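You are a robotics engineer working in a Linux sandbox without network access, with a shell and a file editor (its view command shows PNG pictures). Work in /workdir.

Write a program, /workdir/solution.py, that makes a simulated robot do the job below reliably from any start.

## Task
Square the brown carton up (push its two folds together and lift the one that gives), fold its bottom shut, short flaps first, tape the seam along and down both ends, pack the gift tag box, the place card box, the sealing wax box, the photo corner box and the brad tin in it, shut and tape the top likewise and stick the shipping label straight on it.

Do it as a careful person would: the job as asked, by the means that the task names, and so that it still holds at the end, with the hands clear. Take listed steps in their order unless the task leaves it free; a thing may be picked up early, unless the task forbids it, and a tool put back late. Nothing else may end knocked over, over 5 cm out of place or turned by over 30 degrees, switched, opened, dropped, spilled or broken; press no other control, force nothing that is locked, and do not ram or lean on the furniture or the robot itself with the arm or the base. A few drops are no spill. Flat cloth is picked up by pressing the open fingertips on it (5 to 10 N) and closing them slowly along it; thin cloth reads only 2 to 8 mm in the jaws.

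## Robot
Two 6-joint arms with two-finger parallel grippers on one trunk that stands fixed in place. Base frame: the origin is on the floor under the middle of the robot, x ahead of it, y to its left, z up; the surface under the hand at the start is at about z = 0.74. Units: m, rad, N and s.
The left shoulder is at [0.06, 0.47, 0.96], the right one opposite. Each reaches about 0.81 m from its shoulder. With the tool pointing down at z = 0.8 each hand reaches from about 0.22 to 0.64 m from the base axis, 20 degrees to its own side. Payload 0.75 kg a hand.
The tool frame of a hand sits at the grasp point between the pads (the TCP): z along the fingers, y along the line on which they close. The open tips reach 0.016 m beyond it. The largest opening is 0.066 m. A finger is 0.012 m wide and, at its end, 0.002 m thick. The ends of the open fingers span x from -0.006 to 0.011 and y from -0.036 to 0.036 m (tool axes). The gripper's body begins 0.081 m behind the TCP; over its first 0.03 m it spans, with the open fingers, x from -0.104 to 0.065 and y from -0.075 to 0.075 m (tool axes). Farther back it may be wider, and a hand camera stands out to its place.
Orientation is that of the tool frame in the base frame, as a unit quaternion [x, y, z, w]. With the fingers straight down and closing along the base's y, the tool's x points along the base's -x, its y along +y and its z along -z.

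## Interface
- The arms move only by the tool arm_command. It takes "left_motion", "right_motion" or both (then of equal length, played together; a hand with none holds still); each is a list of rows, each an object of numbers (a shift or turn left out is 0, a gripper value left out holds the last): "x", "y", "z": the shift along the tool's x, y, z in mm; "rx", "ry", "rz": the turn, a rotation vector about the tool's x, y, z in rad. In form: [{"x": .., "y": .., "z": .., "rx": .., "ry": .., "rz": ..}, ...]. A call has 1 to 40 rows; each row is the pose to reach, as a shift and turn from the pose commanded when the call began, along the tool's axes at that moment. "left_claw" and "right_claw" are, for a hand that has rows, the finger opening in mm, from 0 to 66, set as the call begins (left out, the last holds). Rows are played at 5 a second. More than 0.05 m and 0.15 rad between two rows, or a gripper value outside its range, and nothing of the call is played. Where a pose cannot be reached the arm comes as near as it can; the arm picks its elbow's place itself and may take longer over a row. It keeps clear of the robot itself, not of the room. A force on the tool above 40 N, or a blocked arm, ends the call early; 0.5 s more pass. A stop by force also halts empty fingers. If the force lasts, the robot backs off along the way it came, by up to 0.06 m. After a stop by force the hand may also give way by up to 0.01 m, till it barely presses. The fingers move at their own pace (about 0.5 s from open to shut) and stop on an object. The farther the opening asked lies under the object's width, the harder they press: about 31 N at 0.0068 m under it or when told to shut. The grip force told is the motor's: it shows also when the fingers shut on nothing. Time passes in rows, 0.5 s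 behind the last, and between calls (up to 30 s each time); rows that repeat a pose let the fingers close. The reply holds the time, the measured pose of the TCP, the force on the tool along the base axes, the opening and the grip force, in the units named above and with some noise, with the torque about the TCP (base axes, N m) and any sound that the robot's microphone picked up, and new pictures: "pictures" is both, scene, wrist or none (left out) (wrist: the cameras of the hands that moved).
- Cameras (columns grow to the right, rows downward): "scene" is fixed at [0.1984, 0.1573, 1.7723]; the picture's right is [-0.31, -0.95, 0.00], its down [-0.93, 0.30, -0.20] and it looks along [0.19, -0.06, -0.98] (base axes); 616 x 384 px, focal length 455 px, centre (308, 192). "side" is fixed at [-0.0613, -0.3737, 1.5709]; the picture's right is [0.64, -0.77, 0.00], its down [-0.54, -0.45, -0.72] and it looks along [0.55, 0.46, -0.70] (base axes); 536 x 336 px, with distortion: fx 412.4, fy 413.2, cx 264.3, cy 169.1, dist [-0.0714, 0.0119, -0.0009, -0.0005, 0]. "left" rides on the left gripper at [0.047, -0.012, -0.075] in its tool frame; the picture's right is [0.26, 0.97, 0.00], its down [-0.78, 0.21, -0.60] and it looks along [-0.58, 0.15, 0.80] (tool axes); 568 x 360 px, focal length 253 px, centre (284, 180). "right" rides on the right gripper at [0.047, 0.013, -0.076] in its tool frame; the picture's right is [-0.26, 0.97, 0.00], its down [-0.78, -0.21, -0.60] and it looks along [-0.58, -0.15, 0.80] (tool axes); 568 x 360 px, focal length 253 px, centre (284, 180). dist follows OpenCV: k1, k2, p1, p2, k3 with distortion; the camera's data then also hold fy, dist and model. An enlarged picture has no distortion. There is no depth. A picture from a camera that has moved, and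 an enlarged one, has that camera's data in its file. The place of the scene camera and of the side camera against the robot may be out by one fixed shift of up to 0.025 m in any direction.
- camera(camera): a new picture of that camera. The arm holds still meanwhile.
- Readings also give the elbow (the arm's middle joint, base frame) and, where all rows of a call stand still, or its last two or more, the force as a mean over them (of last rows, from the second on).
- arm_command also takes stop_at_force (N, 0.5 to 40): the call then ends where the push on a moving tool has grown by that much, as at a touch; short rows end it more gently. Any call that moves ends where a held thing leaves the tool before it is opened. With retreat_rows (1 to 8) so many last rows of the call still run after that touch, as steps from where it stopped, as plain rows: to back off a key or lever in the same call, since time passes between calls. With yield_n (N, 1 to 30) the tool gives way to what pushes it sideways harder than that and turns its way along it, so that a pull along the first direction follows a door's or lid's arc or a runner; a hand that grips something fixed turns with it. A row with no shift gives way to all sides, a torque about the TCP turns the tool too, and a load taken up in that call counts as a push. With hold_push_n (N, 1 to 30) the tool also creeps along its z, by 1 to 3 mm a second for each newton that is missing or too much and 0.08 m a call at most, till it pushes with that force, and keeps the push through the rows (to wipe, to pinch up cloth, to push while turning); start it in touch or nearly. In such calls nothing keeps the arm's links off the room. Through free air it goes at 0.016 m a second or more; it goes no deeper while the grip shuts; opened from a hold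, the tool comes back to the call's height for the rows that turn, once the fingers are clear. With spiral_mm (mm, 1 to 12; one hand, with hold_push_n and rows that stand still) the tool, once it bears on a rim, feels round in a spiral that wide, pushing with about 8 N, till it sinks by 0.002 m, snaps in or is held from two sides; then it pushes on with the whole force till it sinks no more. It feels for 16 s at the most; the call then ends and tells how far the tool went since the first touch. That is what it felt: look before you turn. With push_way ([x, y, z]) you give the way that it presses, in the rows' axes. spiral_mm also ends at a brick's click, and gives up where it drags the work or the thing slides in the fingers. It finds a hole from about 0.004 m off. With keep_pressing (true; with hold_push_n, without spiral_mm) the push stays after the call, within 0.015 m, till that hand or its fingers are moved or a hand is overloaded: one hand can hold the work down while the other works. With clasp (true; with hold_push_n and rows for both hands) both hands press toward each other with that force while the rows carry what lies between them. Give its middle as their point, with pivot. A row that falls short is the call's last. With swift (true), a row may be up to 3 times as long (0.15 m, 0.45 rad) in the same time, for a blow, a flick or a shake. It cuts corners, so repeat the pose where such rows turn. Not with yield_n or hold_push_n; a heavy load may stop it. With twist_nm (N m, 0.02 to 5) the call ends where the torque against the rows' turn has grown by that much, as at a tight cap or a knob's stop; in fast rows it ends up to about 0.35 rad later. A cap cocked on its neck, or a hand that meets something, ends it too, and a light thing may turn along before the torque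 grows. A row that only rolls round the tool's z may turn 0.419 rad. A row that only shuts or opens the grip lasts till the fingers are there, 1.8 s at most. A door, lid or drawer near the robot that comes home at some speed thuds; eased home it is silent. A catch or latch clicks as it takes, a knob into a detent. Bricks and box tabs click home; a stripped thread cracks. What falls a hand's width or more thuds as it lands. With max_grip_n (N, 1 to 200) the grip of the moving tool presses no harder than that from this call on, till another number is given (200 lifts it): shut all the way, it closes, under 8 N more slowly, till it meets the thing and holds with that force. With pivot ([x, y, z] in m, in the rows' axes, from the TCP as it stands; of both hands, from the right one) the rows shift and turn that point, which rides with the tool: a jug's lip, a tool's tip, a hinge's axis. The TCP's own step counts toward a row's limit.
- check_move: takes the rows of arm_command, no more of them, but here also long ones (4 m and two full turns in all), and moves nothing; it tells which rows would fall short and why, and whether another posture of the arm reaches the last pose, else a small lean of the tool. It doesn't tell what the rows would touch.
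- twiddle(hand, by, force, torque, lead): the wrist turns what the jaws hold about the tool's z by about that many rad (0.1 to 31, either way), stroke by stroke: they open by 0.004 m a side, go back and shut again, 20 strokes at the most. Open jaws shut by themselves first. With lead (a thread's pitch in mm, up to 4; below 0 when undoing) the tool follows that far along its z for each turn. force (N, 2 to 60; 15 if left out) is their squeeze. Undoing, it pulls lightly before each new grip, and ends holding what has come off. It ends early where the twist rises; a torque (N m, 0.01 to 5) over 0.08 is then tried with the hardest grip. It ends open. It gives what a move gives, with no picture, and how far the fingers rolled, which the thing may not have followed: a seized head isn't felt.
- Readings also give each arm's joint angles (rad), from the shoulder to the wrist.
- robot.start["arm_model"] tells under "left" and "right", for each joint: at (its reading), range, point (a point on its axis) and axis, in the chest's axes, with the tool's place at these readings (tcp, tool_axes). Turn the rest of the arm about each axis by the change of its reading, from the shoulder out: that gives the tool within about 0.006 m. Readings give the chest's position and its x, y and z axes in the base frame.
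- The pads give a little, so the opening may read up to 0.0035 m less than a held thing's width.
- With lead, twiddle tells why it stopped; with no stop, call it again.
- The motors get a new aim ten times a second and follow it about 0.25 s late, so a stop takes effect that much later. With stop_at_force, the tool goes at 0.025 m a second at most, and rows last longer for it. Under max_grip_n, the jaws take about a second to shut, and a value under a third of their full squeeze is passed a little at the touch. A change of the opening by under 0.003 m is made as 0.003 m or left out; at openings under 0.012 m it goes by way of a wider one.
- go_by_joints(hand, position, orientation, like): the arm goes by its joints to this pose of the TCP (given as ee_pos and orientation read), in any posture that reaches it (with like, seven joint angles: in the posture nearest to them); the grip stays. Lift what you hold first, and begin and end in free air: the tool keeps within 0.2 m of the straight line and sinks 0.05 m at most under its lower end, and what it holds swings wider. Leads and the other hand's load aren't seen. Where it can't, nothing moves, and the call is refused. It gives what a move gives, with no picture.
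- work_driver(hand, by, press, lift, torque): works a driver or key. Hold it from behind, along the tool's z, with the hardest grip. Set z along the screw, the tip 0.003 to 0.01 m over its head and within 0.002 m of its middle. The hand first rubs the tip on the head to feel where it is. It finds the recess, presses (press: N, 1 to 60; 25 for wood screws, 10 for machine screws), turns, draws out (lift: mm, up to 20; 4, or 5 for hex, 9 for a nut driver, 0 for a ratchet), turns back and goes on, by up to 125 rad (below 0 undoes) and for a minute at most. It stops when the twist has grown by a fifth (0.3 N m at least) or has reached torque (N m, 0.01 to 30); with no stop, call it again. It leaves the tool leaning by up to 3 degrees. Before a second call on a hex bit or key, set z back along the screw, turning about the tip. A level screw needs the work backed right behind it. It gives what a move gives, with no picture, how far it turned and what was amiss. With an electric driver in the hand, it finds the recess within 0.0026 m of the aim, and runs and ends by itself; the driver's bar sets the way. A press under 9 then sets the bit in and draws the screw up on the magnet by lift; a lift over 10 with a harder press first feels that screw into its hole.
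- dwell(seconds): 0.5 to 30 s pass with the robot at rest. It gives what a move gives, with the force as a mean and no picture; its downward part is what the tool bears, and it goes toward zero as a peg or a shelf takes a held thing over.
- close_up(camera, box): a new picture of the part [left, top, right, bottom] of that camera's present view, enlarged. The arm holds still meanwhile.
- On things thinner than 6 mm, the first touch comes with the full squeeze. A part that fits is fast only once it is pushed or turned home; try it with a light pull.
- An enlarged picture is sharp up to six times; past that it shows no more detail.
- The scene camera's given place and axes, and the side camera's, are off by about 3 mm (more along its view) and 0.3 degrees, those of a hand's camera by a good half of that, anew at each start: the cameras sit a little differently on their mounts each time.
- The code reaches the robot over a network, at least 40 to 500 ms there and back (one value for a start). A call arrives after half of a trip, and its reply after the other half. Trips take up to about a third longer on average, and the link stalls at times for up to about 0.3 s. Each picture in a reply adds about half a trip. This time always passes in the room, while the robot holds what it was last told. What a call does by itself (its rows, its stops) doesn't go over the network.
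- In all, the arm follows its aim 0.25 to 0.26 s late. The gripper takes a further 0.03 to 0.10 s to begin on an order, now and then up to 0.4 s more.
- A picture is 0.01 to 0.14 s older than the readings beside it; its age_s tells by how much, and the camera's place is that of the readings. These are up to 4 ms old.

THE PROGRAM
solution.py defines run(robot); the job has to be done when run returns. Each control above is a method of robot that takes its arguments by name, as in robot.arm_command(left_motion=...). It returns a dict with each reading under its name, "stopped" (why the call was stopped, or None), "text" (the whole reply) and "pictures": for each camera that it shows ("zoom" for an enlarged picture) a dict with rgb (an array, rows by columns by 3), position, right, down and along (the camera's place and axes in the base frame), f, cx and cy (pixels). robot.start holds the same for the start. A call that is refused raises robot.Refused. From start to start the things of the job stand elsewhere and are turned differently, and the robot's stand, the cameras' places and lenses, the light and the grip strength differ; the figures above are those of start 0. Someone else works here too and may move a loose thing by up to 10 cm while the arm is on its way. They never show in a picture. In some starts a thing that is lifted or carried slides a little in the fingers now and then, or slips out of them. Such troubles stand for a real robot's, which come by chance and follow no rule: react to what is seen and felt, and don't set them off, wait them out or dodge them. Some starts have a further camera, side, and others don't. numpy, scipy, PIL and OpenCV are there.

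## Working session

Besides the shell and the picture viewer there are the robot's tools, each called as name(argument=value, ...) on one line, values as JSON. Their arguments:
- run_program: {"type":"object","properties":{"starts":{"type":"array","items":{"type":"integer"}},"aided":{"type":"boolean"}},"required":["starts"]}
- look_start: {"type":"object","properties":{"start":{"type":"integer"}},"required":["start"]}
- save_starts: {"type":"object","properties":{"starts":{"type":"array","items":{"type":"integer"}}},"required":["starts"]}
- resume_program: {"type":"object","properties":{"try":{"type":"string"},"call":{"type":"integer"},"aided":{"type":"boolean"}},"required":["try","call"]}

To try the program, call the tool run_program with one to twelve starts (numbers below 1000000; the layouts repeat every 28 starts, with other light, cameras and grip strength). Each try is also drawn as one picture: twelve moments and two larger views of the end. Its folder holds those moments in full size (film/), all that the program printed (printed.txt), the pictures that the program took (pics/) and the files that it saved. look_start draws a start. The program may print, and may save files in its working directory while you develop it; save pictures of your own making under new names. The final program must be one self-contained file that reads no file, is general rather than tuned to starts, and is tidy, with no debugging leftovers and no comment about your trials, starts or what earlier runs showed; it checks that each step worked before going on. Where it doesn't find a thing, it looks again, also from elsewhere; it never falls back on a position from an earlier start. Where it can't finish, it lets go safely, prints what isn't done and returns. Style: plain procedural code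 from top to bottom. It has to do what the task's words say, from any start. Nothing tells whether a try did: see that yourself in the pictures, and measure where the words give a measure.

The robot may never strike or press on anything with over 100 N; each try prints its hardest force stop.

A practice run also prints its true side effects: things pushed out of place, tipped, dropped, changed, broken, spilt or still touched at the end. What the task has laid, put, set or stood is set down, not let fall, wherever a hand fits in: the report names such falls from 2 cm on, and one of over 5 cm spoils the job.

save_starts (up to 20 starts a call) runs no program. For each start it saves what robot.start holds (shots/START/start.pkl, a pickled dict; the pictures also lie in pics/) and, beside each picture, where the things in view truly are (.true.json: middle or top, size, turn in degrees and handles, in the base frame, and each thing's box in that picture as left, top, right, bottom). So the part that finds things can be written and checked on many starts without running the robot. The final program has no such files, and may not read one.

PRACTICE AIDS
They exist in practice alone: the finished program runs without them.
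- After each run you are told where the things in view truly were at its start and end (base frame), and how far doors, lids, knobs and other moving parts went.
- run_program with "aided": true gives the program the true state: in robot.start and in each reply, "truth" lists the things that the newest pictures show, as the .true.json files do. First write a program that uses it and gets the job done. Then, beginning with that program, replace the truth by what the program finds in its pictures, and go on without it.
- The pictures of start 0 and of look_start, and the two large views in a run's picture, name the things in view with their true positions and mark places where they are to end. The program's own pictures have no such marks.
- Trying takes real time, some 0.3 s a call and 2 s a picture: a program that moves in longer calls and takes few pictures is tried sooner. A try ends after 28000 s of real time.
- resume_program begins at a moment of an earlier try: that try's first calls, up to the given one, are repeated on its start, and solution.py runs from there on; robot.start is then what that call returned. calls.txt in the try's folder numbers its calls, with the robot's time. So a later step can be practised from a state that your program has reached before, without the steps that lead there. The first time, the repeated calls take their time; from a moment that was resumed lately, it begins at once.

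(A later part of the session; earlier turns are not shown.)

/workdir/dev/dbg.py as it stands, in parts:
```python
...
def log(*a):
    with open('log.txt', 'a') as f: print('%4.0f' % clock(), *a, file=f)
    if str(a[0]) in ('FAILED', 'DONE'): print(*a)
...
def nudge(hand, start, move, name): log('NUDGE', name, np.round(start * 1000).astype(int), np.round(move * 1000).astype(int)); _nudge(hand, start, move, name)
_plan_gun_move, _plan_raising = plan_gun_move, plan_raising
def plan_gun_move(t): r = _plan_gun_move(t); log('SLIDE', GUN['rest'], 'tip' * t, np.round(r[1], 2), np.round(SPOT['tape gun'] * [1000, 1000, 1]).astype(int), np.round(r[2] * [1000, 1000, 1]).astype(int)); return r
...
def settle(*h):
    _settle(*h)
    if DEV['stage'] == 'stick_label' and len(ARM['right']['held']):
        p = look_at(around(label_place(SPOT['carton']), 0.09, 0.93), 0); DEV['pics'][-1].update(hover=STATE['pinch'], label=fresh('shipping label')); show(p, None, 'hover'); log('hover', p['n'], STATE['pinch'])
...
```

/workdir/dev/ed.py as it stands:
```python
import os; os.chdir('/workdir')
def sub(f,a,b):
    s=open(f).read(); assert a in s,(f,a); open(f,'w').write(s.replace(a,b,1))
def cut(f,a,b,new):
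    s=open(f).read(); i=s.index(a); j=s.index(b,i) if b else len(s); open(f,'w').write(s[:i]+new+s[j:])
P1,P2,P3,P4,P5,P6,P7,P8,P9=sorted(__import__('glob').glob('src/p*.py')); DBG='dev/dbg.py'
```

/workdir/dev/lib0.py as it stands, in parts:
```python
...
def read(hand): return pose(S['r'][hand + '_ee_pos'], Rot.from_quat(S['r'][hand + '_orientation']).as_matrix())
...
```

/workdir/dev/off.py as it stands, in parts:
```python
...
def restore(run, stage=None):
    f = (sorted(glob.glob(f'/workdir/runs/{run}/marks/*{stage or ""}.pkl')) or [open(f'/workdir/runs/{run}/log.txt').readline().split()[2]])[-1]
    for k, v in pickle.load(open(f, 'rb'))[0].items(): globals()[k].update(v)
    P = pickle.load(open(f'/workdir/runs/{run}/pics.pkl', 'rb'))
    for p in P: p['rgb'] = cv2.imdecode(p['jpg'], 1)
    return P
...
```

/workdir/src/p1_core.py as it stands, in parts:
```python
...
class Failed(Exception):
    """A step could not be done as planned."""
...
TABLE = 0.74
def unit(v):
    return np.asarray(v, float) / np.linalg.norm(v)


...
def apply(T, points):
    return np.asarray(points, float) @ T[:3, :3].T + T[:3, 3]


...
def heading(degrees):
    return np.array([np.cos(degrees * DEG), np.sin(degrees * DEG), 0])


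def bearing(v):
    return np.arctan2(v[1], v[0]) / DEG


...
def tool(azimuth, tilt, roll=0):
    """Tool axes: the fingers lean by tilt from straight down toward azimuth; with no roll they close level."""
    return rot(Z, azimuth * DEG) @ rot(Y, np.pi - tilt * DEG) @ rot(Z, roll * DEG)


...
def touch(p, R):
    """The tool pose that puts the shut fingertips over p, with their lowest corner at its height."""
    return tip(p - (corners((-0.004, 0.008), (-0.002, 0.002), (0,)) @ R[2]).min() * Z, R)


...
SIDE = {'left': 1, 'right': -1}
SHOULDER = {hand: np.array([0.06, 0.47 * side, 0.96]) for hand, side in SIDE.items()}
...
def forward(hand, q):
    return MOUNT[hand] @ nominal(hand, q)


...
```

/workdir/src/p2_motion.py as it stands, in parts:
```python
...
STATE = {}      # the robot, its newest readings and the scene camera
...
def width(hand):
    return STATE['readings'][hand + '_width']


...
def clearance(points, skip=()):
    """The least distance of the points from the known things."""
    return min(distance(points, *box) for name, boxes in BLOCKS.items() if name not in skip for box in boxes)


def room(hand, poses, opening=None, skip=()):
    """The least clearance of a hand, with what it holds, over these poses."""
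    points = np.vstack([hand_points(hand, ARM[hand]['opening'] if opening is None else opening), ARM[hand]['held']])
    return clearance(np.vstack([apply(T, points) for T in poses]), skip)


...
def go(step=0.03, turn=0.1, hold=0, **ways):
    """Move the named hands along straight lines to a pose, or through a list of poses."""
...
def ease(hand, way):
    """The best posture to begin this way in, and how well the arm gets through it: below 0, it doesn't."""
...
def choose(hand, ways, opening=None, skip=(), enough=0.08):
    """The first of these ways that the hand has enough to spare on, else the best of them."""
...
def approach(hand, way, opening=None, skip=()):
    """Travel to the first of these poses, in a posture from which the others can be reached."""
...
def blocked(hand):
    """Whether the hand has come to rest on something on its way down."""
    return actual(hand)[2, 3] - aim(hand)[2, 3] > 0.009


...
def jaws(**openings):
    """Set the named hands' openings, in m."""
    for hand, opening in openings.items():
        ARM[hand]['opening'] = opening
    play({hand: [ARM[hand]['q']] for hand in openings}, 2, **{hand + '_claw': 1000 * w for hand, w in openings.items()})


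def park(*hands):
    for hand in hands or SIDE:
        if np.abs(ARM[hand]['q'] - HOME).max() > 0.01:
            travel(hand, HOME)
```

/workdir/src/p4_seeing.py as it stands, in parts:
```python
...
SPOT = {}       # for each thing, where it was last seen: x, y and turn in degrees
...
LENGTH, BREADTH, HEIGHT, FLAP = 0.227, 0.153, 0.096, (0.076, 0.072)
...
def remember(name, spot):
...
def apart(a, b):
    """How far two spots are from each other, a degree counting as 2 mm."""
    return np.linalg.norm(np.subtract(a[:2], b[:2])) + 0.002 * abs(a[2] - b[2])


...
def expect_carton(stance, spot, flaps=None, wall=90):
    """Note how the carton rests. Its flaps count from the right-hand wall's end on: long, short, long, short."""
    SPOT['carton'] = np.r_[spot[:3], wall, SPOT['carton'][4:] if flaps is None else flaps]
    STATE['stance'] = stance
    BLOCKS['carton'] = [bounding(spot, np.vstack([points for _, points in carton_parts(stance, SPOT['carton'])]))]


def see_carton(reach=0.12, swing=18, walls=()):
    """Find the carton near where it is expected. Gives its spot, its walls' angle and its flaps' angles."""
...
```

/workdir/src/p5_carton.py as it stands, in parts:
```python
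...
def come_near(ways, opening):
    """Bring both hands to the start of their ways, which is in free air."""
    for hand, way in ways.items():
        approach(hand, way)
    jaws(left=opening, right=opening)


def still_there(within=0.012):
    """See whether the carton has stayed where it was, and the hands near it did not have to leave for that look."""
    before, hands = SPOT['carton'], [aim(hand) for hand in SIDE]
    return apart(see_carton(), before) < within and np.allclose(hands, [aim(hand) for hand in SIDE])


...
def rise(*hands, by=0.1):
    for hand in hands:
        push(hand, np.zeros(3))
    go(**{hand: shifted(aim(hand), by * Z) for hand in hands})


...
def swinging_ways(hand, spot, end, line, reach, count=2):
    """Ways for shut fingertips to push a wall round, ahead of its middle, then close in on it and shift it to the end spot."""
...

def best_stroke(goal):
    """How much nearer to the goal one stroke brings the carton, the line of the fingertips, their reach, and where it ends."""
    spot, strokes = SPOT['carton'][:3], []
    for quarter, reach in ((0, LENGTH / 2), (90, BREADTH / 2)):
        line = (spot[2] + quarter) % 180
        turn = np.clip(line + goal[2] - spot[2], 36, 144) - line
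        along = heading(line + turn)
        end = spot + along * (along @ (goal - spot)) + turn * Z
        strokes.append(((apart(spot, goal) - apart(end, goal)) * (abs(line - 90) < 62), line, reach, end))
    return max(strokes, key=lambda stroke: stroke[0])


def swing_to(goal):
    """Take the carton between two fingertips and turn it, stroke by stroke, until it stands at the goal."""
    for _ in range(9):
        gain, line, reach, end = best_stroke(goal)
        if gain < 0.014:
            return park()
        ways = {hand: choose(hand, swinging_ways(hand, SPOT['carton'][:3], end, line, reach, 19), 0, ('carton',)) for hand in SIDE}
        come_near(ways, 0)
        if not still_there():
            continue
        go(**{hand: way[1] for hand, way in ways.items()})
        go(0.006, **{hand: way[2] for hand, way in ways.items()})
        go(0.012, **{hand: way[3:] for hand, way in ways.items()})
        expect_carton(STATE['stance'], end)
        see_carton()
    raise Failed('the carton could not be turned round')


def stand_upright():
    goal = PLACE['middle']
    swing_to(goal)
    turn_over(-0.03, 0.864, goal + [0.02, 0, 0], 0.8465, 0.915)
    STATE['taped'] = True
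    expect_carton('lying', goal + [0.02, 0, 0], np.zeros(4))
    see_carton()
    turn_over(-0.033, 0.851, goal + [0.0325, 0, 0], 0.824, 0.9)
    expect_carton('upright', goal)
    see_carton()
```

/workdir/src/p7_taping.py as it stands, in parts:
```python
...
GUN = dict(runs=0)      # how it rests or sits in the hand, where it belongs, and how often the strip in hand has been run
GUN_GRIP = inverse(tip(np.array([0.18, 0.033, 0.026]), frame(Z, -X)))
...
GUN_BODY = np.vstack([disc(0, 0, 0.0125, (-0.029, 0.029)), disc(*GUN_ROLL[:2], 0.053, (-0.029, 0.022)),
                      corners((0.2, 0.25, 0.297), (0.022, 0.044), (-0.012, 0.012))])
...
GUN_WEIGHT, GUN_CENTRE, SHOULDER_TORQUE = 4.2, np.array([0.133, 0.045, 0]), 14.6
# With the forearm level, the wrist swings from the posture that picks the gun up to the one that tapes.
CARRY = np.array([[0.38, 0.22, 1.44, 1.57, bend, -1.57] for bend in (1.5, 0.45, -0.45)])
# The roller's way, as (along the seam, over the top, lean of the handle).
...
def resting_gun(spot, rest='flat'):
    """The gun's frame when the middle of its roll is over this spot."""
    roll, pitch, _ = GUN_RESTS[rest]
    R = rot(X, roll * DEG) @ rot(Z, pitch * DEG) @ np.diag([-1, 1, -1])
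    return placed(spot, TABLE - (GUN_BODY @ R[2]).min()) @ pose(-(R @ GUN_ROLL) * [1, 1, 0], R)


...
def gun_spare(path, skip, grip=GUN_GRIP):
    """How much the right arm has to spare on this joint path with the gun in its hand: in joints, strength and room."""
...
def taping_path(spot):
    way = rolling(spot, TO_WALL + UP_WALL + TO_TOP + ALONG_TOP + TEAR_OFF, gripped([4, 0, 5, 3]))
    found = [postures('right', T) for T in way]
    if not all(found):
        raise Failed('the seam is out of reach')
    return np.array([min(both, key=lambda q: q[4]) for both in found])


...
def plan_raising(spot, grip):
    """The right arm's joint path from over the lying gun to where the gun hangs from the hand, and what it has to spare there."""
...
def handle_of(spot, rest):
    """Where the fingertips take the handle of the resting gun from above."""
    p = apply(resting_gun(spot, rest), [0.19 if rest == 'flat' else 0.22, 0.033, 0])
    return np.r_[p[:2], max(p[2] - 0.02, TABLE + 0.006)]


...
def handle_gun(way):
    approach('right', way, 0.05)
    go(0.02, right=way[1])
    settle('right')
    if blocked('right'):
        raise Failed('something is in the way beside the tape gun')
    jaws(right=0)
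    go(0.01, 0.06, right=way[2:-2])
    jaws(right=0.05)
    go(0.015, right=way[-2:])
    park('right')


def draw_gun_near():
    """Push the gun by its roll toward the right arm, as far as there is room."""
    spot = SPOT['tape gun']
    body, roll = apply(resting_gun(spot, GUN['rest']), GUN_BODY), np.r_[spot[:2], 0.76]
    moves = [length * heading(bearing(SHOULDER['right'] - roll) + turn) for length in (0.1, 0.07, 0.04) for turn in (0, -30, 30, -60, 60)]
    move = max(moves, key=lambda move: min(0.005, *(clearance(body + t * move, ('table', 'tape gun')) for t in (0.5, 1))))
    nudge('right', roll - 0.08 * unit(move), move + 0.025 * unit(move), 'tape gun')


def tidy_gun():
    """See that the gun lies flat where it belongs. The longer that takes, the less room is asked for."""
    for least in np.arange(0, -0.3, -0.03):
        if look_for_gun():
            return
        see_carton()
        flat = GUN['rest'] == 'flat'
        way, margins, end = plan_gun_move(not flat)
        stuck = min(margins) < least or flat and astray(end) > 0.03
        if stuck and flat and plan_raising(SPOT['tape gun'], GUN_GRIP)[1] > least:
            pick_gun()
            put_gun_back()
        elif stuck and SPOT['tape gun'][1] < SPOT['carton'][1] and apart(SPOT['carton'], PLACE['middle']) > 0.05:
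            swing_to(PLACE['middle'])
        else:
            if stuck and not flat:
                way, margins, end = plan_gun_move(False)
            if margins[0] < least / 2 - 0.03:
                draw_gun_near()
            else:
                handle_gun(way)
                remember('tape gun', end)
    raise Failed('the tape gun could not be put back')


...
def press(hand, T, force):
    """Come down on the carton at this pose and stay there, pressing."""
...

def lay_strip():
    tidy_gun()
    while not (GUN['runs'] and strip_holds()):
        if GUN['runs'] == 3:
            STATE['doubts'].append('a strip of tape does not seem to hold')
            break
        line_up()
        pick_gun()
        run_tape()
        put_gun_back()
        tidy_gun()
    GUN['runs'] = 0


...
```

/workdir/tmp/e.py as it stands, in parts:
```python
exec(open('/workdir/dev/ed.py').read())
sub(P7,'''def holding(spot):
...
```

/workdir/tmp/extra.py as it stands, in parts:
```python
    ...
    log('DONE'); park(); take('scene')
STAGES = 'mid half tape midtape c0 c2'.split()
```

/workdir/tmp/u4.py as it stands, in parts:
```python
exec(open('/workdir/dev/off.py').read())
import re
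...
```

View /workdir/tmp/a.png

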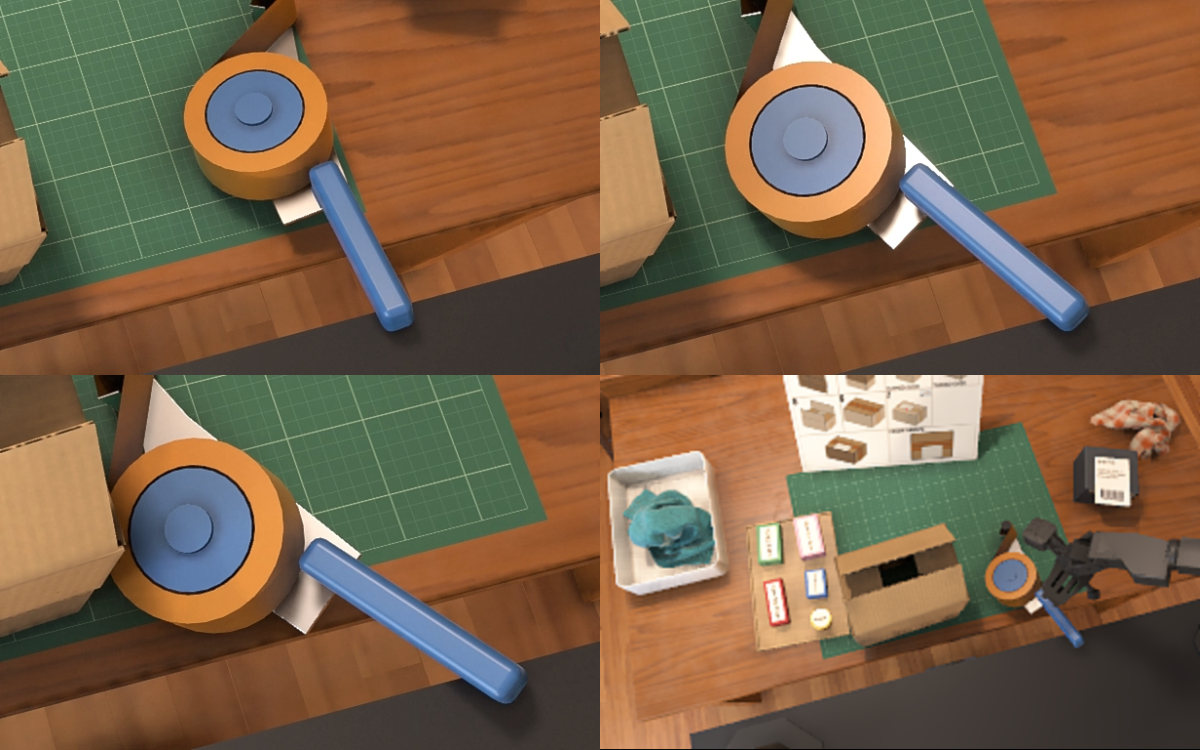

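```bash
cd /workdir && cat > tmp/e1.py <<'EOF'
exec(open('/workdir/dev/ed.py').read())
sub(P7, '''[0.19 if rest == 'flat' else 0.22, 0.033, 0])
    return np.r_[p[:2], max(p[2] - 0.02, TABLE + 0.006)]''', '''[0.22, 0.033, 0])
    return np.r_[p[:2], max(p[2] - 0.018, TABLE + 0.006)]''')
sub(P7, '''    go(0.02, right=way[1])
    settle('right')
    if blocked('right'):
        raise Failed('something is in the way beside the tape gun')
    jaws(right=0)
    go(0.01, 0.06, right=way[2:-2])
''', '''    go(0.015, right=way[1])
    jaws(right=0)
    if not 0.012 < width('right') < 0.036:
        raise Failed('the hand has missed the handle of the tape gun')
    go(0.01, 0.06, right=way[2:-2])
''')
cut(P5, 'def best_stroke(goal):', 'def stand_upright', '''def best_stroke(goal):
    """Of the strokes that the arms can make: how much nearer the best brings the carton to the goal, its ways, and where it ends."""
    spot, strokes = SPOT['carton'][:3], [(0, None, None)]
    for quarter, reach in ((0, LENGTH / 2), (90, BREADTH / 2)):
        line = (spot[2] + quarter) % 180
        for part in (1, 0.5, 0) * int(abs(line - 90) < 62):
            turn = part * (np.clip(line + goal[2] - spot[2], 36, 144) - line)
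            along = heading(line + turn)
            end = spot + along * (along @ (goal - spot)) + turn * Z
            ways = {hand: choose(hand, swinging_ways(hand, spot, end, line, reach, 19), 0, ('carton',)) for hand in SIDE}
            if all(ease(hand, way)[1] is not None for hand, way in ways.items()):
                strokes.append((apart(spot, goal) - apart(end, goal), ways, end))
                break
    return max(strokes, key=lambda stroke: stroke[0])


def swing_to(goal):
    """Take the carton between two fingertips and turn it, stroke by stroke, until it stands at the goal."""
    for _ in range(9):
        gain, ways, end = best_stroke(goal)
        if gain < 0.014:
            return park()
        come_near(ways, 0)
        if not still_there():
            continue
        go(**{hand: way[1] for hand, way in ways.items()})
        go(0.006, **{hand: way[2] for hand, way in ways.items()})
        go(0.012, **{hand: way[3:] for hand, way in ways.items()})
        expect_carton(STATE['stance'], end)
        see_carton()
    raise Failed('the carton could not be turned round')


''')
sub('tmp/extra.py', "STAGES = 'mid half tape midtape c0 c2'", "STAGES = 'half mid tape midtape c0 c2'")
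EOF
python3 tmp/e1.py && ./mk && grep -n "best_stroke\|swing_to" src/*.py dev/dbg.py | cut -c1-120
```

```text
src/p5_carton.py:290:def best_stroke(goal):
src/p5_carton.py:306:def swing_to(goal):
src/p5_carton.py:309:        gain, ways, end = best_stroke(goal)
src/p5_carton.py:325:    swing_to(goal)
src/p7_taping.py:396:            swing_to(PLACE['middle'])
src/p7_taping.py:494:            swing_to(PLACE['taping'])
src/p7_taping.py:498:        swing_to(PLACE['taping'])
src/p7_taping.py:516:    swing_to(PLACE['taping'] - [0, 0, 180])
```

resume_program(try="128_start56", call=188, aided=true)

```text
start 56: the program ran to its end; ended at 1413 s after 487 calls; force stops 2, the hardest at 44 N; side effects: none; picture: runs/136_start56/film.png
truly, at the start (base frame, m): gift tag box middle [0.537, 0.411, 0.759], turned -97.0 degrees; brown carton inside top [0.349, 0.089, 0.818], turned -76.0 degrees; place card box middle [0.531, 0.321, 0.76], turned -91.0 degrees; sealing wax box middle [0.402, 0.42, 0.757], turned -91.0 degrees; photo corner box middle [0.421, 0.329, 0.758], turned -97.0 degrees; brad tin middle [0.341, 0.334, 0.756], turned -94.0 degrees; shipping label middle [0.472, -0.36, 0.815], turned -111.0 degrees; order tray middle [0.449, 0.372, 0.745], turned -94.0 degrees; brown carton back bottom flap middle [0.344, -0.067, 0.751], turned to 0.0 degrees (shut 90.0, open 0.0); brown carton front bottom flap middle [0.306, 0.078, 0.742], turned to 0.0 degrees (shut 90.0, open 0.0); brown carton back wall middle [0.427, -0.046, 0.751], turned to 178.0 degrees (shut 90.0, open 0.0); brown carton left bottom flap middle [0.301, 0.113, 0.748], turned to 0.0 degrees (shut 90.0, open 0.0); brown carton left wall middle [0.381, 0.134, 0.748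], turned to 2.0 degrees (shut 90.0, open 0.0); brown carton back top flap middle [0.511, -0.024, 0.751], turned to 0.0 degrees (shut 90.0, open 0.0); brown carton front top flap middle [0.474, 0.121, 0.742], turned to 0.0 degrees (shut 90.0, open 0.0); blue tape gun middle [0.456, -0.211, 0.769], turned -1.0 degrees
truly, at the end (base frame, m): brown carton middle [0.306, 0.154, 0.864], turned -86.0 degrees; gift tag box middle [0.537, 0.413, 0.759], turned -97.0 degrees; brown carton inside top [0.382, 0.159, 0.906], turned -86.0 degrees; place card box middle [0.53, 0.323, 0.76], turned -91.0 degrees; sealing wax box middle [0.402, 0.422, 0.757], turned -91.0 degrees; photo corner box middle [0.421, 0.331, 0.758], turned -97.0 degrees; brad tin middle [0.341, 0.336, 0.756], turned -94.0 degrees; shipping label middle [0.471, -0.361, 0.815], turned -112.0 degrees
truly, parts that move: brown carton back bottom flap turns from 90 (shut) to 0 (open) degrees: 0 at the start, 0 to 46.1 on the way, 45.6 at the end; brown carton front bottom flap turns from 90 (shut) to 0 (open) degrees: 0 at the start, 0 to 46.1 on the way, 45.6 at the end; brown carton back wall turns from 90 (shut) to 0 (open) degrees: 178 at the start, 92.6 to 178 on the way, 92.6 at the end; brown carton left bottom flap turns from 90 (shut) to 0 (open) degrees: 0 at the start, 0 to 94.8 on the way, 94.7 at the end; brown carton left wall turns from 90 (shut) to 0 (open) degrees: 2 at the start, 2 to 87.4 on the way, 87.4 at the end; brown carton back top flap turns from 90 (shut) to 0 (open) degrees: 0 at the start, 0 to 1.2 on the way, 0.6 at the end; brown carton front top flap turns from 90 (shut) to 0 (open) degrees: 0 at the start, 0 to 1.1 on the way, 0.9 at the end; brown carton right bottom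 flap turns from 90 (shut) to 0 (open) degrees: 96.3 at the start, 95.7 to 96.3 on the way, 95.7 at the end
FAILED drop tidy_gun Failed stopped in row 3 (right hand): the force on the tool passed its limit at 44 N (t ['tidy_gun:1972', 'pick_gun:1835', 'play:2443', 'play:403', 'carry_on:416']
FAILED drop tidy_gun Failed stopped in row 4 (right hand): the force on the tool passed its limit at 40 N (t ['tidy_gun:1982', 'handle_gun:1943', 'go:445', 'play:2443', 'play:403', 'carry_on:416']
FAILED drop tidy_gun Failed the right hand cannot reach [ 0.75 -0.23  0.89] ['tidy_gun:1980', 'draw_gun_near:1959', 'nudge:2466', 'nudge:1201', 'approach:496']
FAILED drop tidy_gun Failed the right hand cannot reach [ 0.75 -0.23  0.89] ['tidy_gun:1980', 'draw_gun_near:1959', 'nudge:2466', 'nudge:1201', 'approach:496']
FAILED drop tidy_gun Failed the right hand cannot reach [ 0.75 -0.23  0.89] ['tidy_gun:1980', 'draw_gun_near:1959', 'nudge:2466', 'nudge:1201', 'approach:496']
```

```bash
cd /workdir && ./lq 136_start56 | cut -c1-150 | head -60
```

```text
 403 DROP half [ 274 -201 867]
426 [12, 13] flat 10708 [ 284 -213 -3] | on its roll 7281 [ 284 -256 -13] | on its back 6527 [ 283 -252 -8] | face down 4407 [ 280 -221 14]
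 432 SLIDE flat [-0.08 0.38 1.55] [ 284 -213 -3] [ 487 -204 -2]
 432 SLIDE raising -0.62 [ 284 -213 -3]
 472 SLIDE flat [-0.09 0.38 1.55] [ 283 -216 -3] [ 487 -204 -2]
 472 SLIDE raising -0.62 [ 283 -216 -3]
 472 NUDGE tape gun [ 258 -141 760] [ 40 -118 0]
 502 SLIDE flat [0.05 0.05 0.72] [ 318 -339 -45] [ 386 -317 -31]
 502 SLIDE raising 0.01 [ 318 -339 -45]
 524 STOP arm_command stopped in row 3 (right hand): the force on the tool passed its limit at 44 l [ 259 703 1021] F[1 1 1] r [ 250 -308 823] F[-2 
 525 FAILED drop tidy_gun Failed stopped in row 3 (right hand): the force on the tool passed its limit at 44 N (t ['tidy_gun:1972', 'pick_gun:1835', '
 531 SLIDE flat [0.06 0.06 0.79] [ 309 -342 -50] [ 395 -142 -17]
 531 SLIDE raising -0.02 [ 309 -342 -50]
 549 STOP arm_command stopped in row 4 (right hand): the force on the tool passed its limit at 40 l [ 260 699 1009] F[-2 -1 -3] r [ 219 -266 825] F[
 550 FAILED drop tidy_gun Failed stopped in row 4 (right hand): the force on the tool passed its limit at 40 N (t ['tidy_gun:1982', 'handle_gun:1943',
 555 SLIDE flat [0.06 0.05 0.71] [ 311 -340 -51] [ 385 -170 -20]
 555 SLIDE raising -0.02 [ 311 -340 -51]
 587 SLIDE flat [0.2 0.1 1.55] [ 368 -173 -25] [ 487 -204 -2]
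 615 TIDY [0.457, -0.212, 0.769] -2.0
 737 DROP mid [ 392 -180 1052]
 739 heard: thud
757 [52, 53] flat 763 [ 511 -66 -151] | on its roll 7553 [ 502 -75 -140] | on its back 5037 [ 499 -75 -144] | face down 3788 [ 518 -80 -122]
 763 SLIDE on its roll tip [-0.71 -0.33 1.55] [ 502 -75 -140] [ 488 -204 -2]
 797 SLIDE flat [-0.02 0.04 1.65] [ 512 -142 -134] [ 499 -104 -2]
 797 SLIDE raising -1.00 [ 512 -142 -134]
 835 SLIDE flat [0.24 0.09 1.55] [ 495 -107 -2] [ 487 -204 -2]
 860 TIDY [0.455, -0.211, 0.769] -1.0
1019 DROP tape [ 564 -162 1081]
1021 heard: thud
1040 [88, 89] flat 17878 [ 634 -281 55] | on its roll 9070 [ 644 -288 60] | on its back 7148 [ 656 -296 57] | face down 6702 [ 635 -281 74]
1046 SLIDE flat [-0.09 0.02 2.96] [ 634 -281 55] [ 640 -279 52]
1046 SLIDE raising -0.02 [ 634 -281 55]
1087 SLIDE flat [-0.07 0.01 2.89] [ 631 -279 57] [ 628 -283 58]
1087 SLIDE raising -0.01 [ 631 -279 57]
1164 TIDY [0.462, -0.21, 0.769] -2.0
1283 DROP midtape [ 635 -205 1185]
1285 heard: thud, thud
1303 [123, 124] flat -1549 [ 683 -247 113] | on its roll -1667 [ 715 -228 109] | on its back -767 [ 630 -318 159] | face down 5147 [ 684 -248 134]
1308 SLIDE face down tip [-0.32 -0.26 1.81] [ 684 -248 134] [ 488 -205 97]
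1356 [132, 133] flat -1408 [ 684 -249 113] | on its roll -1646 [ 714 -227 110] | on its back -717 [ 641 -324 158] | face down 5154 [ 684 -249 134]
1361 SLIDE face down tip [-0.32 -0.27 1.53] [ 684 -249 134] [ 484 -188 2]
1361 SLIDE face down [-0.32 -0.28 1.53] [ 684 -249 134] [ 487 -204 21]
1361 NUDGE tape gun [ 759 -222 760] [-90 -32 0]
1361 FAILED drop tidy_gun Failed the right hand cannot reach [ 0.75 -0.23 0.89] ['tidy_gun:1980', 'draw_gun_near:1959', 'nudge:2466', 'nudge:1201', '
1381 [139, 140] flat -1507 [ 684 -248 112] | on its roll -1691 [ 715 -227 109] | on its back -815 [ 641 -324 158] | face down 5119 [ 684 -249 134]
1386 SLIDE face down tip [-0.33 -0.26 1.76] [ 684 -249 134] [ 488 -203 85]
1386 SLIDE face down [-0.33 -0.28 1.53] [ 684 -249 134] [ 487 -204 21]
1386 NUDGE tape gun [ 760 -222 760] [-90 -32 0]
1386 FAILED drop tidy_gun Failed the right hand cannot reach [ 0.75 -0.23 0.89] ['tidy_gun:1980', 'draw_gun_near:1959', 'nudge:2466', 'nudge:1201', '
1407 [146, 147] flat -1481 [ 683 -248 112] | on its roll -1709 [ 716 -228 109] | on its back -846 [ 624 -316 159] | face down 5144 [ 684 -249 134]
1412 SLIDE face down tip [-0.32 -0.28 2.22] [ 684 -249 134] [ 556 -167 63]
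1412 SLIDE face down [-0.32 -0.28 1.53] [ 684 -249 134] [ 487 -203 22]
1412 NUDGE tape gun [ 759 -222 760] [-90 -32 0]
1412 FAILED drop tidy_gun Failed the right hand cannot reach [ 0.75 -0.23 0.89] ['tidy_gun:1980', 'draw_gun_near:1959', 'nudge:2466', 'nudge:1201', '
```

View /workdir/runs/136_start56/film.png

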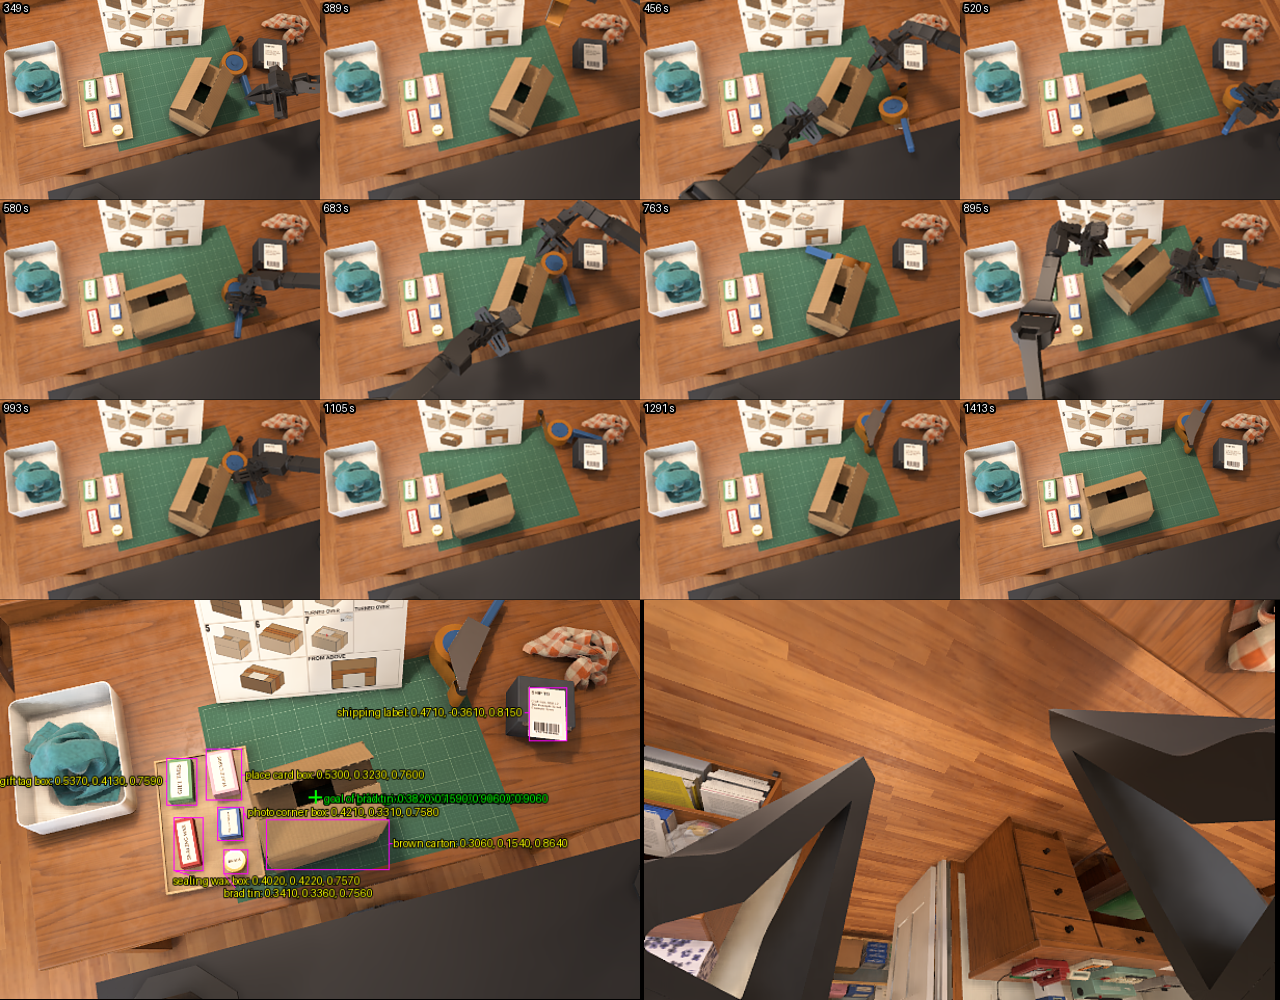

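```bash
cd /workdir && cat > tmp/e1.py <<'EOF'
exec(open('/workdir/dev/ed.py').read())
cut(P7, 'def draw_gun_near():', 'def tidy_gun', '''def drag_gun():
    """Press a fingertip on the gun's roll and drag it toward its place, as far as there is room."""
    spot, skip = SPOT['tape gun'], ('table', 'tape gun')
    body = apply(resting_gun(spot, GUN['rest']), GUN_BODY)
    top, home = np.r_[spot[:2], body[32:64, 2].max()], np.r_[(GUN['place'] - spot)[:2], 0]
    moves = [length * heading(bearing(home) + turn) for length in (0.12, 0.08, 0.04) for turn in (0, -30, 30, -60, 60)]
    move = max(moves, key=lambda move: min(0.005, *(clearance(body + t * move, skip) for t in (0.5, 1))))
    way = choose('right', [[touch(top + step, tool(bearing(top - SHOULDER['right']), tilt)) for step in (0.06 * Z, 0 * Z, move)]
                           for tilt in (30, 15, 45, 60)], 0, skip)
    approach('right', way, 0)
    press('right', way[1], 10)
    go(0.008, right=way[2])
    rise('right', by=0.08)
    park('right')
    remember('tape gun', spot + move)


''')
sub(P7, "                draw_gun_near()", "                drag_gun()")
sub(DBG, "_plan_gun_move, _plan_raising = plan_gun_move, plan_raising", "_plan_gun_move, _plan_raising, _drag_gun = plan_gun_move, plan_raising, drag_gun\ndef drag_gun(): _drag_gun(); log('NUDGE drag to', np.round(SPOT['tape gun'][:2] * 1000))")
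sub('tmp/extra.py', "STAGES = 'half mid tape midtape c0 c2'", "STAGES = 'midtape c2 half c0'")
EOF
python3 tmp/e1.py && ./mk
```

```text
(no output)
```

resume_program(try="128_start56", call=188, aided=true)

```text
start 56: the program ran to its end; ended at 1059 s after 340 calls; force stops 1, the hardest at 40 N; side effects: none; picture: runs/137_start56/film.png
truly, at the start (base frame, m): gift tag box middle [0.537, 0.411, 0.759], turned -97.0 degrees; brown carton inside top [0.349, 0.089, 0.818], turned -76.0 degrees; place card box middle [0.531, 0.321, 0.76], turned -91.0 degrees; sealing wax box middle [0.402, 0.42, 0.757], turned -91.0 degrees; photo corner box middle [0.421, 0.329, 0.758], turned -97.0 degrees; brad tin middle [0.341, 0.334, 0.756], turned -94.0 degrees; shipping label middle [0.472, -0.36, 0.815], turned -111.0 degrees; order tray middle [0.449, 0.372, 0.745], turned -94.0 degrees; brown carton back bottom flap middle [0.344, -0.067, 0.751], turned to 0.0 degrees (shut 90.0, open 0.0); brown carton front bottom flap middle [0.306, 0.078, 0.742], turned to 0.0 degrees (shut 90.0, open 0.0); brown carton back wall middle [0.427, -0.046, 0.751], turned to 178.0 degrees (shut 90.0, open 0.0); brown carton left bottom flap middle [0.301, 0.113, 0.748], turned to 0.0 degrees (shut 90.0, open 0.0); brown carton left wall middle [0.381, 0.134, 0.748], turned to 2.0 degrees (shut 90.0, open 0.0); brown carton back top flap middle [0.511, -0.024, 0.751], turned to 0.0 degrees (shut 90.0, open 0.0); brown carton front top flap middle [0.474, 0.121, 0.742], turned to 0.0 degrees (shut 90.0, open 0.0); blue tape gun middle [0.456, -0.211, 0.769], turned -1.0 degrees
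truly, at the end (base frame, m): brown carton middle [0.292, 0.153, 0.864], turned -86.0 degrees; gift tag box middle [0.537, 0.411, 0.759], turned -97.0 degrees; brown carton inside top [0.369, 0.159, 0.906], turned -86.0 degrees; place card box middle [0.531, 0.321, 0.76], turned -91.0 degrees; sealing wax box middle [0.402, 0.42, 0.757], turned -91.0 degrees; photo corner box middle [0.421, 0.329, 0.758], turned -97.0 degrees; brad tin middle [0.341, 0.334, 0.756], turned -94.0 degrees; shipping label middle [0.441, -0.384, 0.815], turned -125.0 degrees; label feeder middle [0.462, -0.399, 0.777], turned -125.0 degrees
truly, parts that move: brown carton back bottom flap turns from 90 (shut) to 0 (open) degrees: 0 at the start, 0 to 46.1 on the way, 45.9 at the end; brown carton front bottom flap turns from 90 (shut) to 0 (open) degrees: 0 at the start, 0 to 46.1 on the way, 45.9 at the end; brown carton back wall turns from 90 (shut) to 0 (open) degrees: 178 at the start, 92.6 to 178 on the way, 92.6 at the end; brown carton left bottom flap turns from 90 (shut) to 0 (open) degrees: 0 at the start, 0 to 94.8 on the way, 94.8 at the end; brown carton left wall turns from 90 (shut) to 0 (open) degrees: 2 at the start, 2 to 87.4 on the way, 87.4 at the end; brown carton back top flap turns from 90 (shut) to 0 (open) degrees: 0 at the start, 0 to 1.2 on the way, 1.2 at the end; brown carton front top flap turns from 90 (shut) to 0 (open) degrees: 0 at the start, 0 to 1.1 on the way, 1.1 at the end; brown carton right bottom flap turns from 90 (shut) to 0 (open) degrees: 96.3 at the start, 96.3 to 96.3 on the way, 96.3 at the end
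FAILED drop tidy_gun Failed the tape gun could not be put back ['tidy_gun:1992']
FAILED drop tidy_gun Failed the tape gun could not be put back ['tidy_gun:1992']
FAILED drop tidy_gun Failed stopped in row 4 (right hand): the force on the tool passed its limit at 40 N (t ['tidy_gun:1988', 'drag_gun:2476', 'drag_gun:1964', 'go:445', 'play:2451', 'play:403', 'carry_on:416']
```

```bash
cd /workdir && ./lq 137_start56 | cut -c1-130 | awk 'NR<=26' 
```

```text
 397 DROP midtape [ 621 -236 1179]
 398 heard: thud
417 [12, 13] flat 12805 [ 703 -202 162] | on its roll 555 [ 691 -201 176] | on its back 2838 [ 698 -233 189] | face down 4336 [ 70
 422 SLIDE flat [-0.82 0.03 1.55] [ 703 -202 162] [ 487 -204 -2]
 422 SLIDE raising -1.00 [ 703 -202 162]
 455 SLIDE flat [-0.81 0.05 1.55] [ 699 -200 161] [ 487 -204 -2]
 455 SLIDE raising -1.00 [ 699 -200 161]
 478 NUDGE drag to [ 641. -305.]
 478 SLIDE flat [-0.83 0.07 1.55] [ 701 -197 161] [ 487 -204 -2]
 478 SLIDE raising -1.00 [ 701 -197 161]
 501 NUDGE drag to [ 644. -302.]
 501 SLIDE flat [-0.83 0.09 1.55] [ 701 -196 163] [ 487 -204 -2]
 501 SLIDE raising -1.00 [ 701 -196 163]
 525 NUDGE drag to [ 645. -302.]
 525 SLIDE flat [-0.84 0.11 1.55] [ 701 -194 164] [ 487 -204 -2]
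 525 SLIDE raising -1.00 [ 701 -194 164]
 548 NUDGE drag to [ 646. -300.]
 548 SLIDE flat [-0.84 0.12 1.55] [ 702 -192 164] [ 487 -204 -2]
 548 SLIDE raising -1.00 [ 702 -192 164]
 571 NUDGE drag to [ 648. -299.]
 571 SLIDE flat [-0.85 0.14 1.55] [ 703 -191 165] [ 487 -204 -2]
 571 SLIDE raising -1.00 [ 703 -191 165]
 594 NUDGE drag to [ 649. -298.]
 594 SLIDE flat [-0.85 0.15 1.55] [ 703 -190 165] [ 487 -204 -2]
 594 SLIDE raising -1.00 [ 703 -190 165]
 616 NUDGE drag to [ 649. -297.]
```

View /workdir/runs/137_start56/film.png

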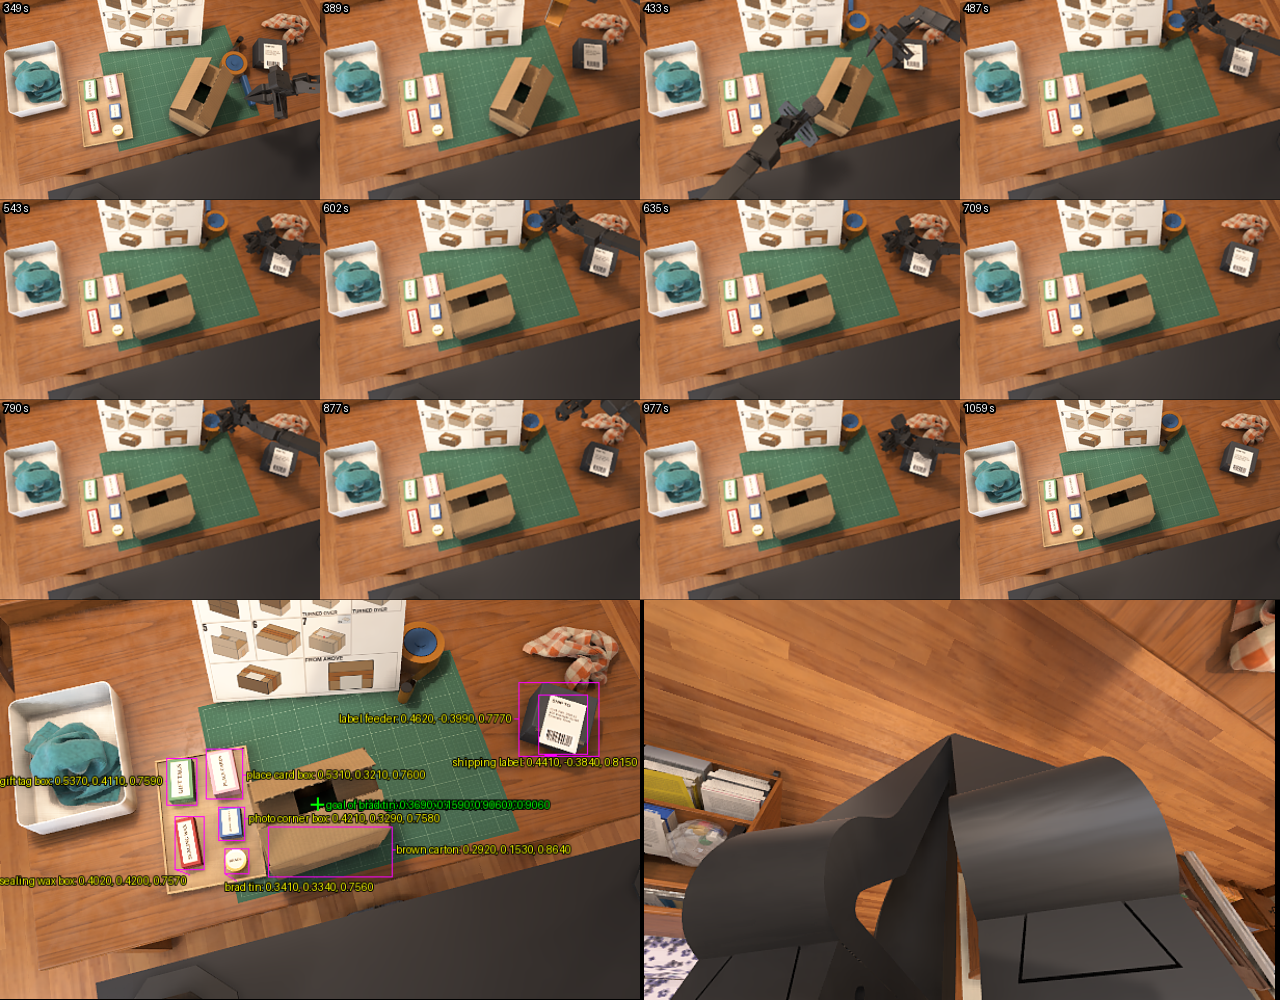

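```bash
cd /workdir && cat > tmp/t1.py <<'EOF'
exec(open('/workdir/dev/off.py').read())
restore('128_start56', 'lay_strip')
GUN['place'] = SPOT['tape gun'].copy()
(over, down, *up, away), m = plan_raising(SPOT['tape gun'], GUN_GRIP)
tp = taping_path(SPOT['carton'])
print('away', np.round(away[-1], 2), 'tape0', np.round(tp[0], 2), 'tapeN', np.round(tp[-1], 2))
def show(C):
    for name, stops in (('out', [away[-1], *C, tp[0]]), ('back', [tp[-1], C[2]])):
        s = ''
        for a, b in zip(stops, stops[1:]):
            for t in (0, 0.5):
                T = forward('right', a + (b - a) * t) @ GUN_GRIP
                s += ' %s/%d' % (tuple(np.round(apply(T, GUN_CENTRE) * 100).astype(int).tolist()), np.degrees(np.arccos(T[2, 0])))
        path = np.vstack([np.linspace(a, b, 8) for a, b in zip(stops, stops[1:])])
        print(name, s.replace(', ', ','), np.round(gun_spare(path, ('tape gun',)), 2))
show(CARRY)
show(np.array([[y, -0.05, 1.75, 1.57, b, -1.57] for y, b in ((0.2, 1.5), (0.45, 0.45), (0.75, -0.45))]))
show(np.array([[y, l, 1.75 - l, 1.57, b, -1.57] for y, l, b in ((0.3, 0.3, 1.4), (0.4, -0.05, 0.45), (0.72, -0.1, -0.45))]))
EOF
python3 tmp/t1.py
```

```text
away [ 0.27  0.35  1.87  1.06  1.84 -2.22] tape0 [ 0.36  0.22  1.7  -1.13 -0.58  1.28] tapeN [ 0.78  0.03  1.83 -0.36 -0.23  0.35]
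out  (32,-24,95)/14 (38,-18,103)/12 (41,-13,116)/5 (50,-13,115)/5 (59,-18,115)/5 (63,-25,115)/5 (64,-34,115)/5 (64,-27,118)/16 [ 0.34 -0.09  0.28  0.65  0.08]
back  (45,-8,111)/4 (57,-19,116)/5 [ 0.95  0.08  0.3   1.09 -0.  ]
out  (32,-24,95)/14 (37,-22,105)/12 (38,-21,117)/7 (44,-18,116)/7 (49,-18,115)/7 (50,-18,115)/7 (49,-20,115)/7 (56,-19,118)/15 [ 0.34 -0.09  0.34  0.71  0.29]
back  (45,-8,111)/4 (48,-13,116)/4 [ 1.14  0.08  0.48  1.09 -0.  ]
out  (32,-24,95)/14 (40,-19,101)/14 (46,-15,112)/10 (49,-16,112)/10 (50,-21,113)/10 (50,-21,113)/10 (49,-22,113)/10 (56,-21,117)/14 [ 0.34 -0.09  0.34  0.58  0.13]
back  (45,-8,111)/4 (48,-14,115)/3 [ 1.14  0.08  0.48  1.09 -0.  ]
```

```bash
cd /workdir && cat > tmp/e1.py <<'EOF'
exec(open('/workdir/dev/ed.py').read())
cut(P7, 'def drag_gun():', 'def tidy_gun', '''def nudge_gun():
    """Push the gun by its roll toward its place, as far as there is room."""
    spot = SPOT['tape gun']
    body, middle, home = apply(resting_gun(spot, GUN['rest']), GUN_BODY), np.r_[spot[:2], 0.775], np.r_[(GUN['place'] - spot)[:2], 0]

    def room_for(move):
        start = middle - 0.075 * unit(move)
        return min(0.005, clearance(start[None]) - 0.008, 0.71 - np.linalg.norm((start - SHOULDER['right'])[:2]),
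                   *(clearance(body + t * move, ('table', 'tape gun')) for t in (0.5, 1)))

    move = max((length * heading(bearing(home) + turn) for length in (0.1, 0.07, 0.04) for turn in (0, -30, 30, -60, 60)), key=room_for)
    nudge('right', middle - 0.075 * unit(move), move + 0.02 * unit(move), 'tape gun')
    remember('tape gun', spot + move)


''')
sub(P7, "                drag_gun()", "                nudge_gun()")
sub(P7, '''# With the forearm level, the wrist swings from the posture that picks the gun up to the one that tapes.
CARRY = np.array([[0.38, 0.22, 1.44, 1.57, bend, -1.57] for bend in (1.5, 0.45, -0.45)])''', '''# With the forearm level and the gun over its place, the wrist swings from the posture that picks it up to the one that tapes.
CARRY = np.array([[yaw, lift, 1.72 - lift, 1.57, bend, -1.57] for yaw, lift, bend in ((0.25, 0.15, 1.5), (0.42, -0.05, 0.45), (0.72, -0.08, -0.45))])''')
sub(DBG, "_plan_gun_move, _plan_raising, _drag_gun = plan_gun_move, plan_raising, drag_gun\ndef drag_gun(): _drag_gun(); log('NUDGE drag to', np.round(SPOT['tape gun'][:2] * 1000))", "_plan_gun_move, _plan_raising = plan_gun_move, plan_raising")
sub('tmp/extra.py', "STAGES = 'midtape c2 half c0'", "STAGES = 'midtape c2 c0 tape'")
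EOF
python3 tmp/e1.py && ./mk
```

```text
(no output)
```

resume_program(try="128_start56", call=188, aided=true)

```text
start 56: the program ran to its end; ended at 430 s after 44 calls; force stops 0; side effects: none; picture: runs/138_start56/film.png
truly, at the start (base frame, m): gift tag box middle [0.537, 0.411, 0.759], turned -97.0 degrees; brown carton inside top [0.349, 0.089, 0.818], turned -76.0 degrees; place card box middle [0.531, 0.321, 0.76], turned -91.0 degrees; sealing wax box middle [0.402, 0.42, 0.757], turned -91.0 degrees; photo corner box middle [0.421, 0.329, 0.758], turned -97.0 degrees; brad tin middle [0.341, 0.334, 0.756], turned -94.0 degrees; shipping label middle [0.472, -0.36, 0.815], turned -111.0 degrees; order tray middle [0.449, 0.372, 0.745], turned -94.0 degrees; brown carton back bottom flap middle [0.344, -0.067, 0.751], turned to 0.0 degrees (shut 90.0, open 0.0); brown carton front bottom flap middle [0.306, 0.078, 0.742], turned to 0.0 degrees (shut 90.0, open 0.0); brown carton back wall middle [0.427, -0.046, 0.751], turned to 178.0 degrees (shut 90.0, open 0.0); brown carton left bottom flap middle [0.301, 0.113, 0.748], turned to 0.0 degrees (shut 90.0, open 0.0); brown carton left wall middle [0.381, 0.134, 0.748], turned to 2.0 degrees (shut 90.0, open 0.0); brown carton back top flap middle [0.511, -0.024, 0.751], turned to 0.0 degrees (shut 90.0, open 0.0); brown carton front top flap middle [0.474, 0.121, 0.742], turned to 0.0 degrees (shut 90.0, open 0.0); blue tape gun middle [0.456, -0.211, 0.769], turned -1.0 degrees
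truly, at the end (base frame, m): brown carton middle [0.316, -0.06, 0.864], turned -41.0 degrees; gift tag box middle [0.537, 0.411, 0.759], turned -97.0 degrees; brown carton inside top [0.367, -0.002, 0.906], turned -41.0 degrees; place card box middle [0.531, 0.321, 0.76], turned -91.0 degrees; sealing wax box middle [0.402, 0.42, 0.757], turned -91.0 degrees; photo corner box middle [0.421, 0.329, 0.758], turned -97.0 degrees; brad tin middle [0.341, 0.334, 0.756], turned -94.0 degrees; shipping label middle [0.472, -0.36, 0.815], turned -111.0 degrees
truly, parts that move: brown carton back bottom flap turns from 90 (shut) to 0 (open) degrees: 0 at the start, 0 to 46.1 on the way, 46.1 at the end; brown carton front bottom flap turns from 90 (shut) to 0 (open) degrees: 0 at the start, 0 to 46.1 on the way, 46.1 at the end; brown carton back wall turns from 90 (shut) to 0 (open) degrees: 178 at the start, 92.6 to 178 on the way, 92.6 at the end; brown carton left bottom flap turns from 90 (shut) to 0 (open) degrees: 0 at the start, 0 to 94.8 on the way, 94.8 at the end; brown carton left wall turns from 90 (shut) to 0 (open) degrees: 2 at the start, 2 to 87.4 on the way, 87.4 at the end; brown carton back top flap turns from 90 (shut) to 0 (open) degrees: 0 at the start, 0 to 0 on the way, 0 at the end; brown carton front top flap turns from 90 (shut) to 0 (open) degrees: 0 at the start, 0 to 1.1 on the way, 1.1 at the end; brown carton right bottom flap turns from 90 (shut) to 0 (open) degrees: 96.3 at the start, 96.3 to 96.3 on the way, 96.3 at the end
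FAILED drop tidy_gun Failed the right hand cannot reach [ 0.67 -0.26  0.99] ['tidy_gun:1971', 'look_for_gun:1817', 'search_gun:1803', 'look_down:1008', 'approach:496']
FAILED drop tidy_gun Failed the right hand cannot reach [ 0.67 -0.26  0.99] ['tidy_gun:1971', 'look_for_gun:1817', 'search_gun:1803', 'look_down:1008', 'approach:496']
FAILED drop tidy_gun Failed the right hand cannot reach [ 0.66 -0.26  0.99] ['tidy_gun:1971', 'look_for_gun:1817', 'search_gun:1803', 'look_down:1008', 'approach:496']
```

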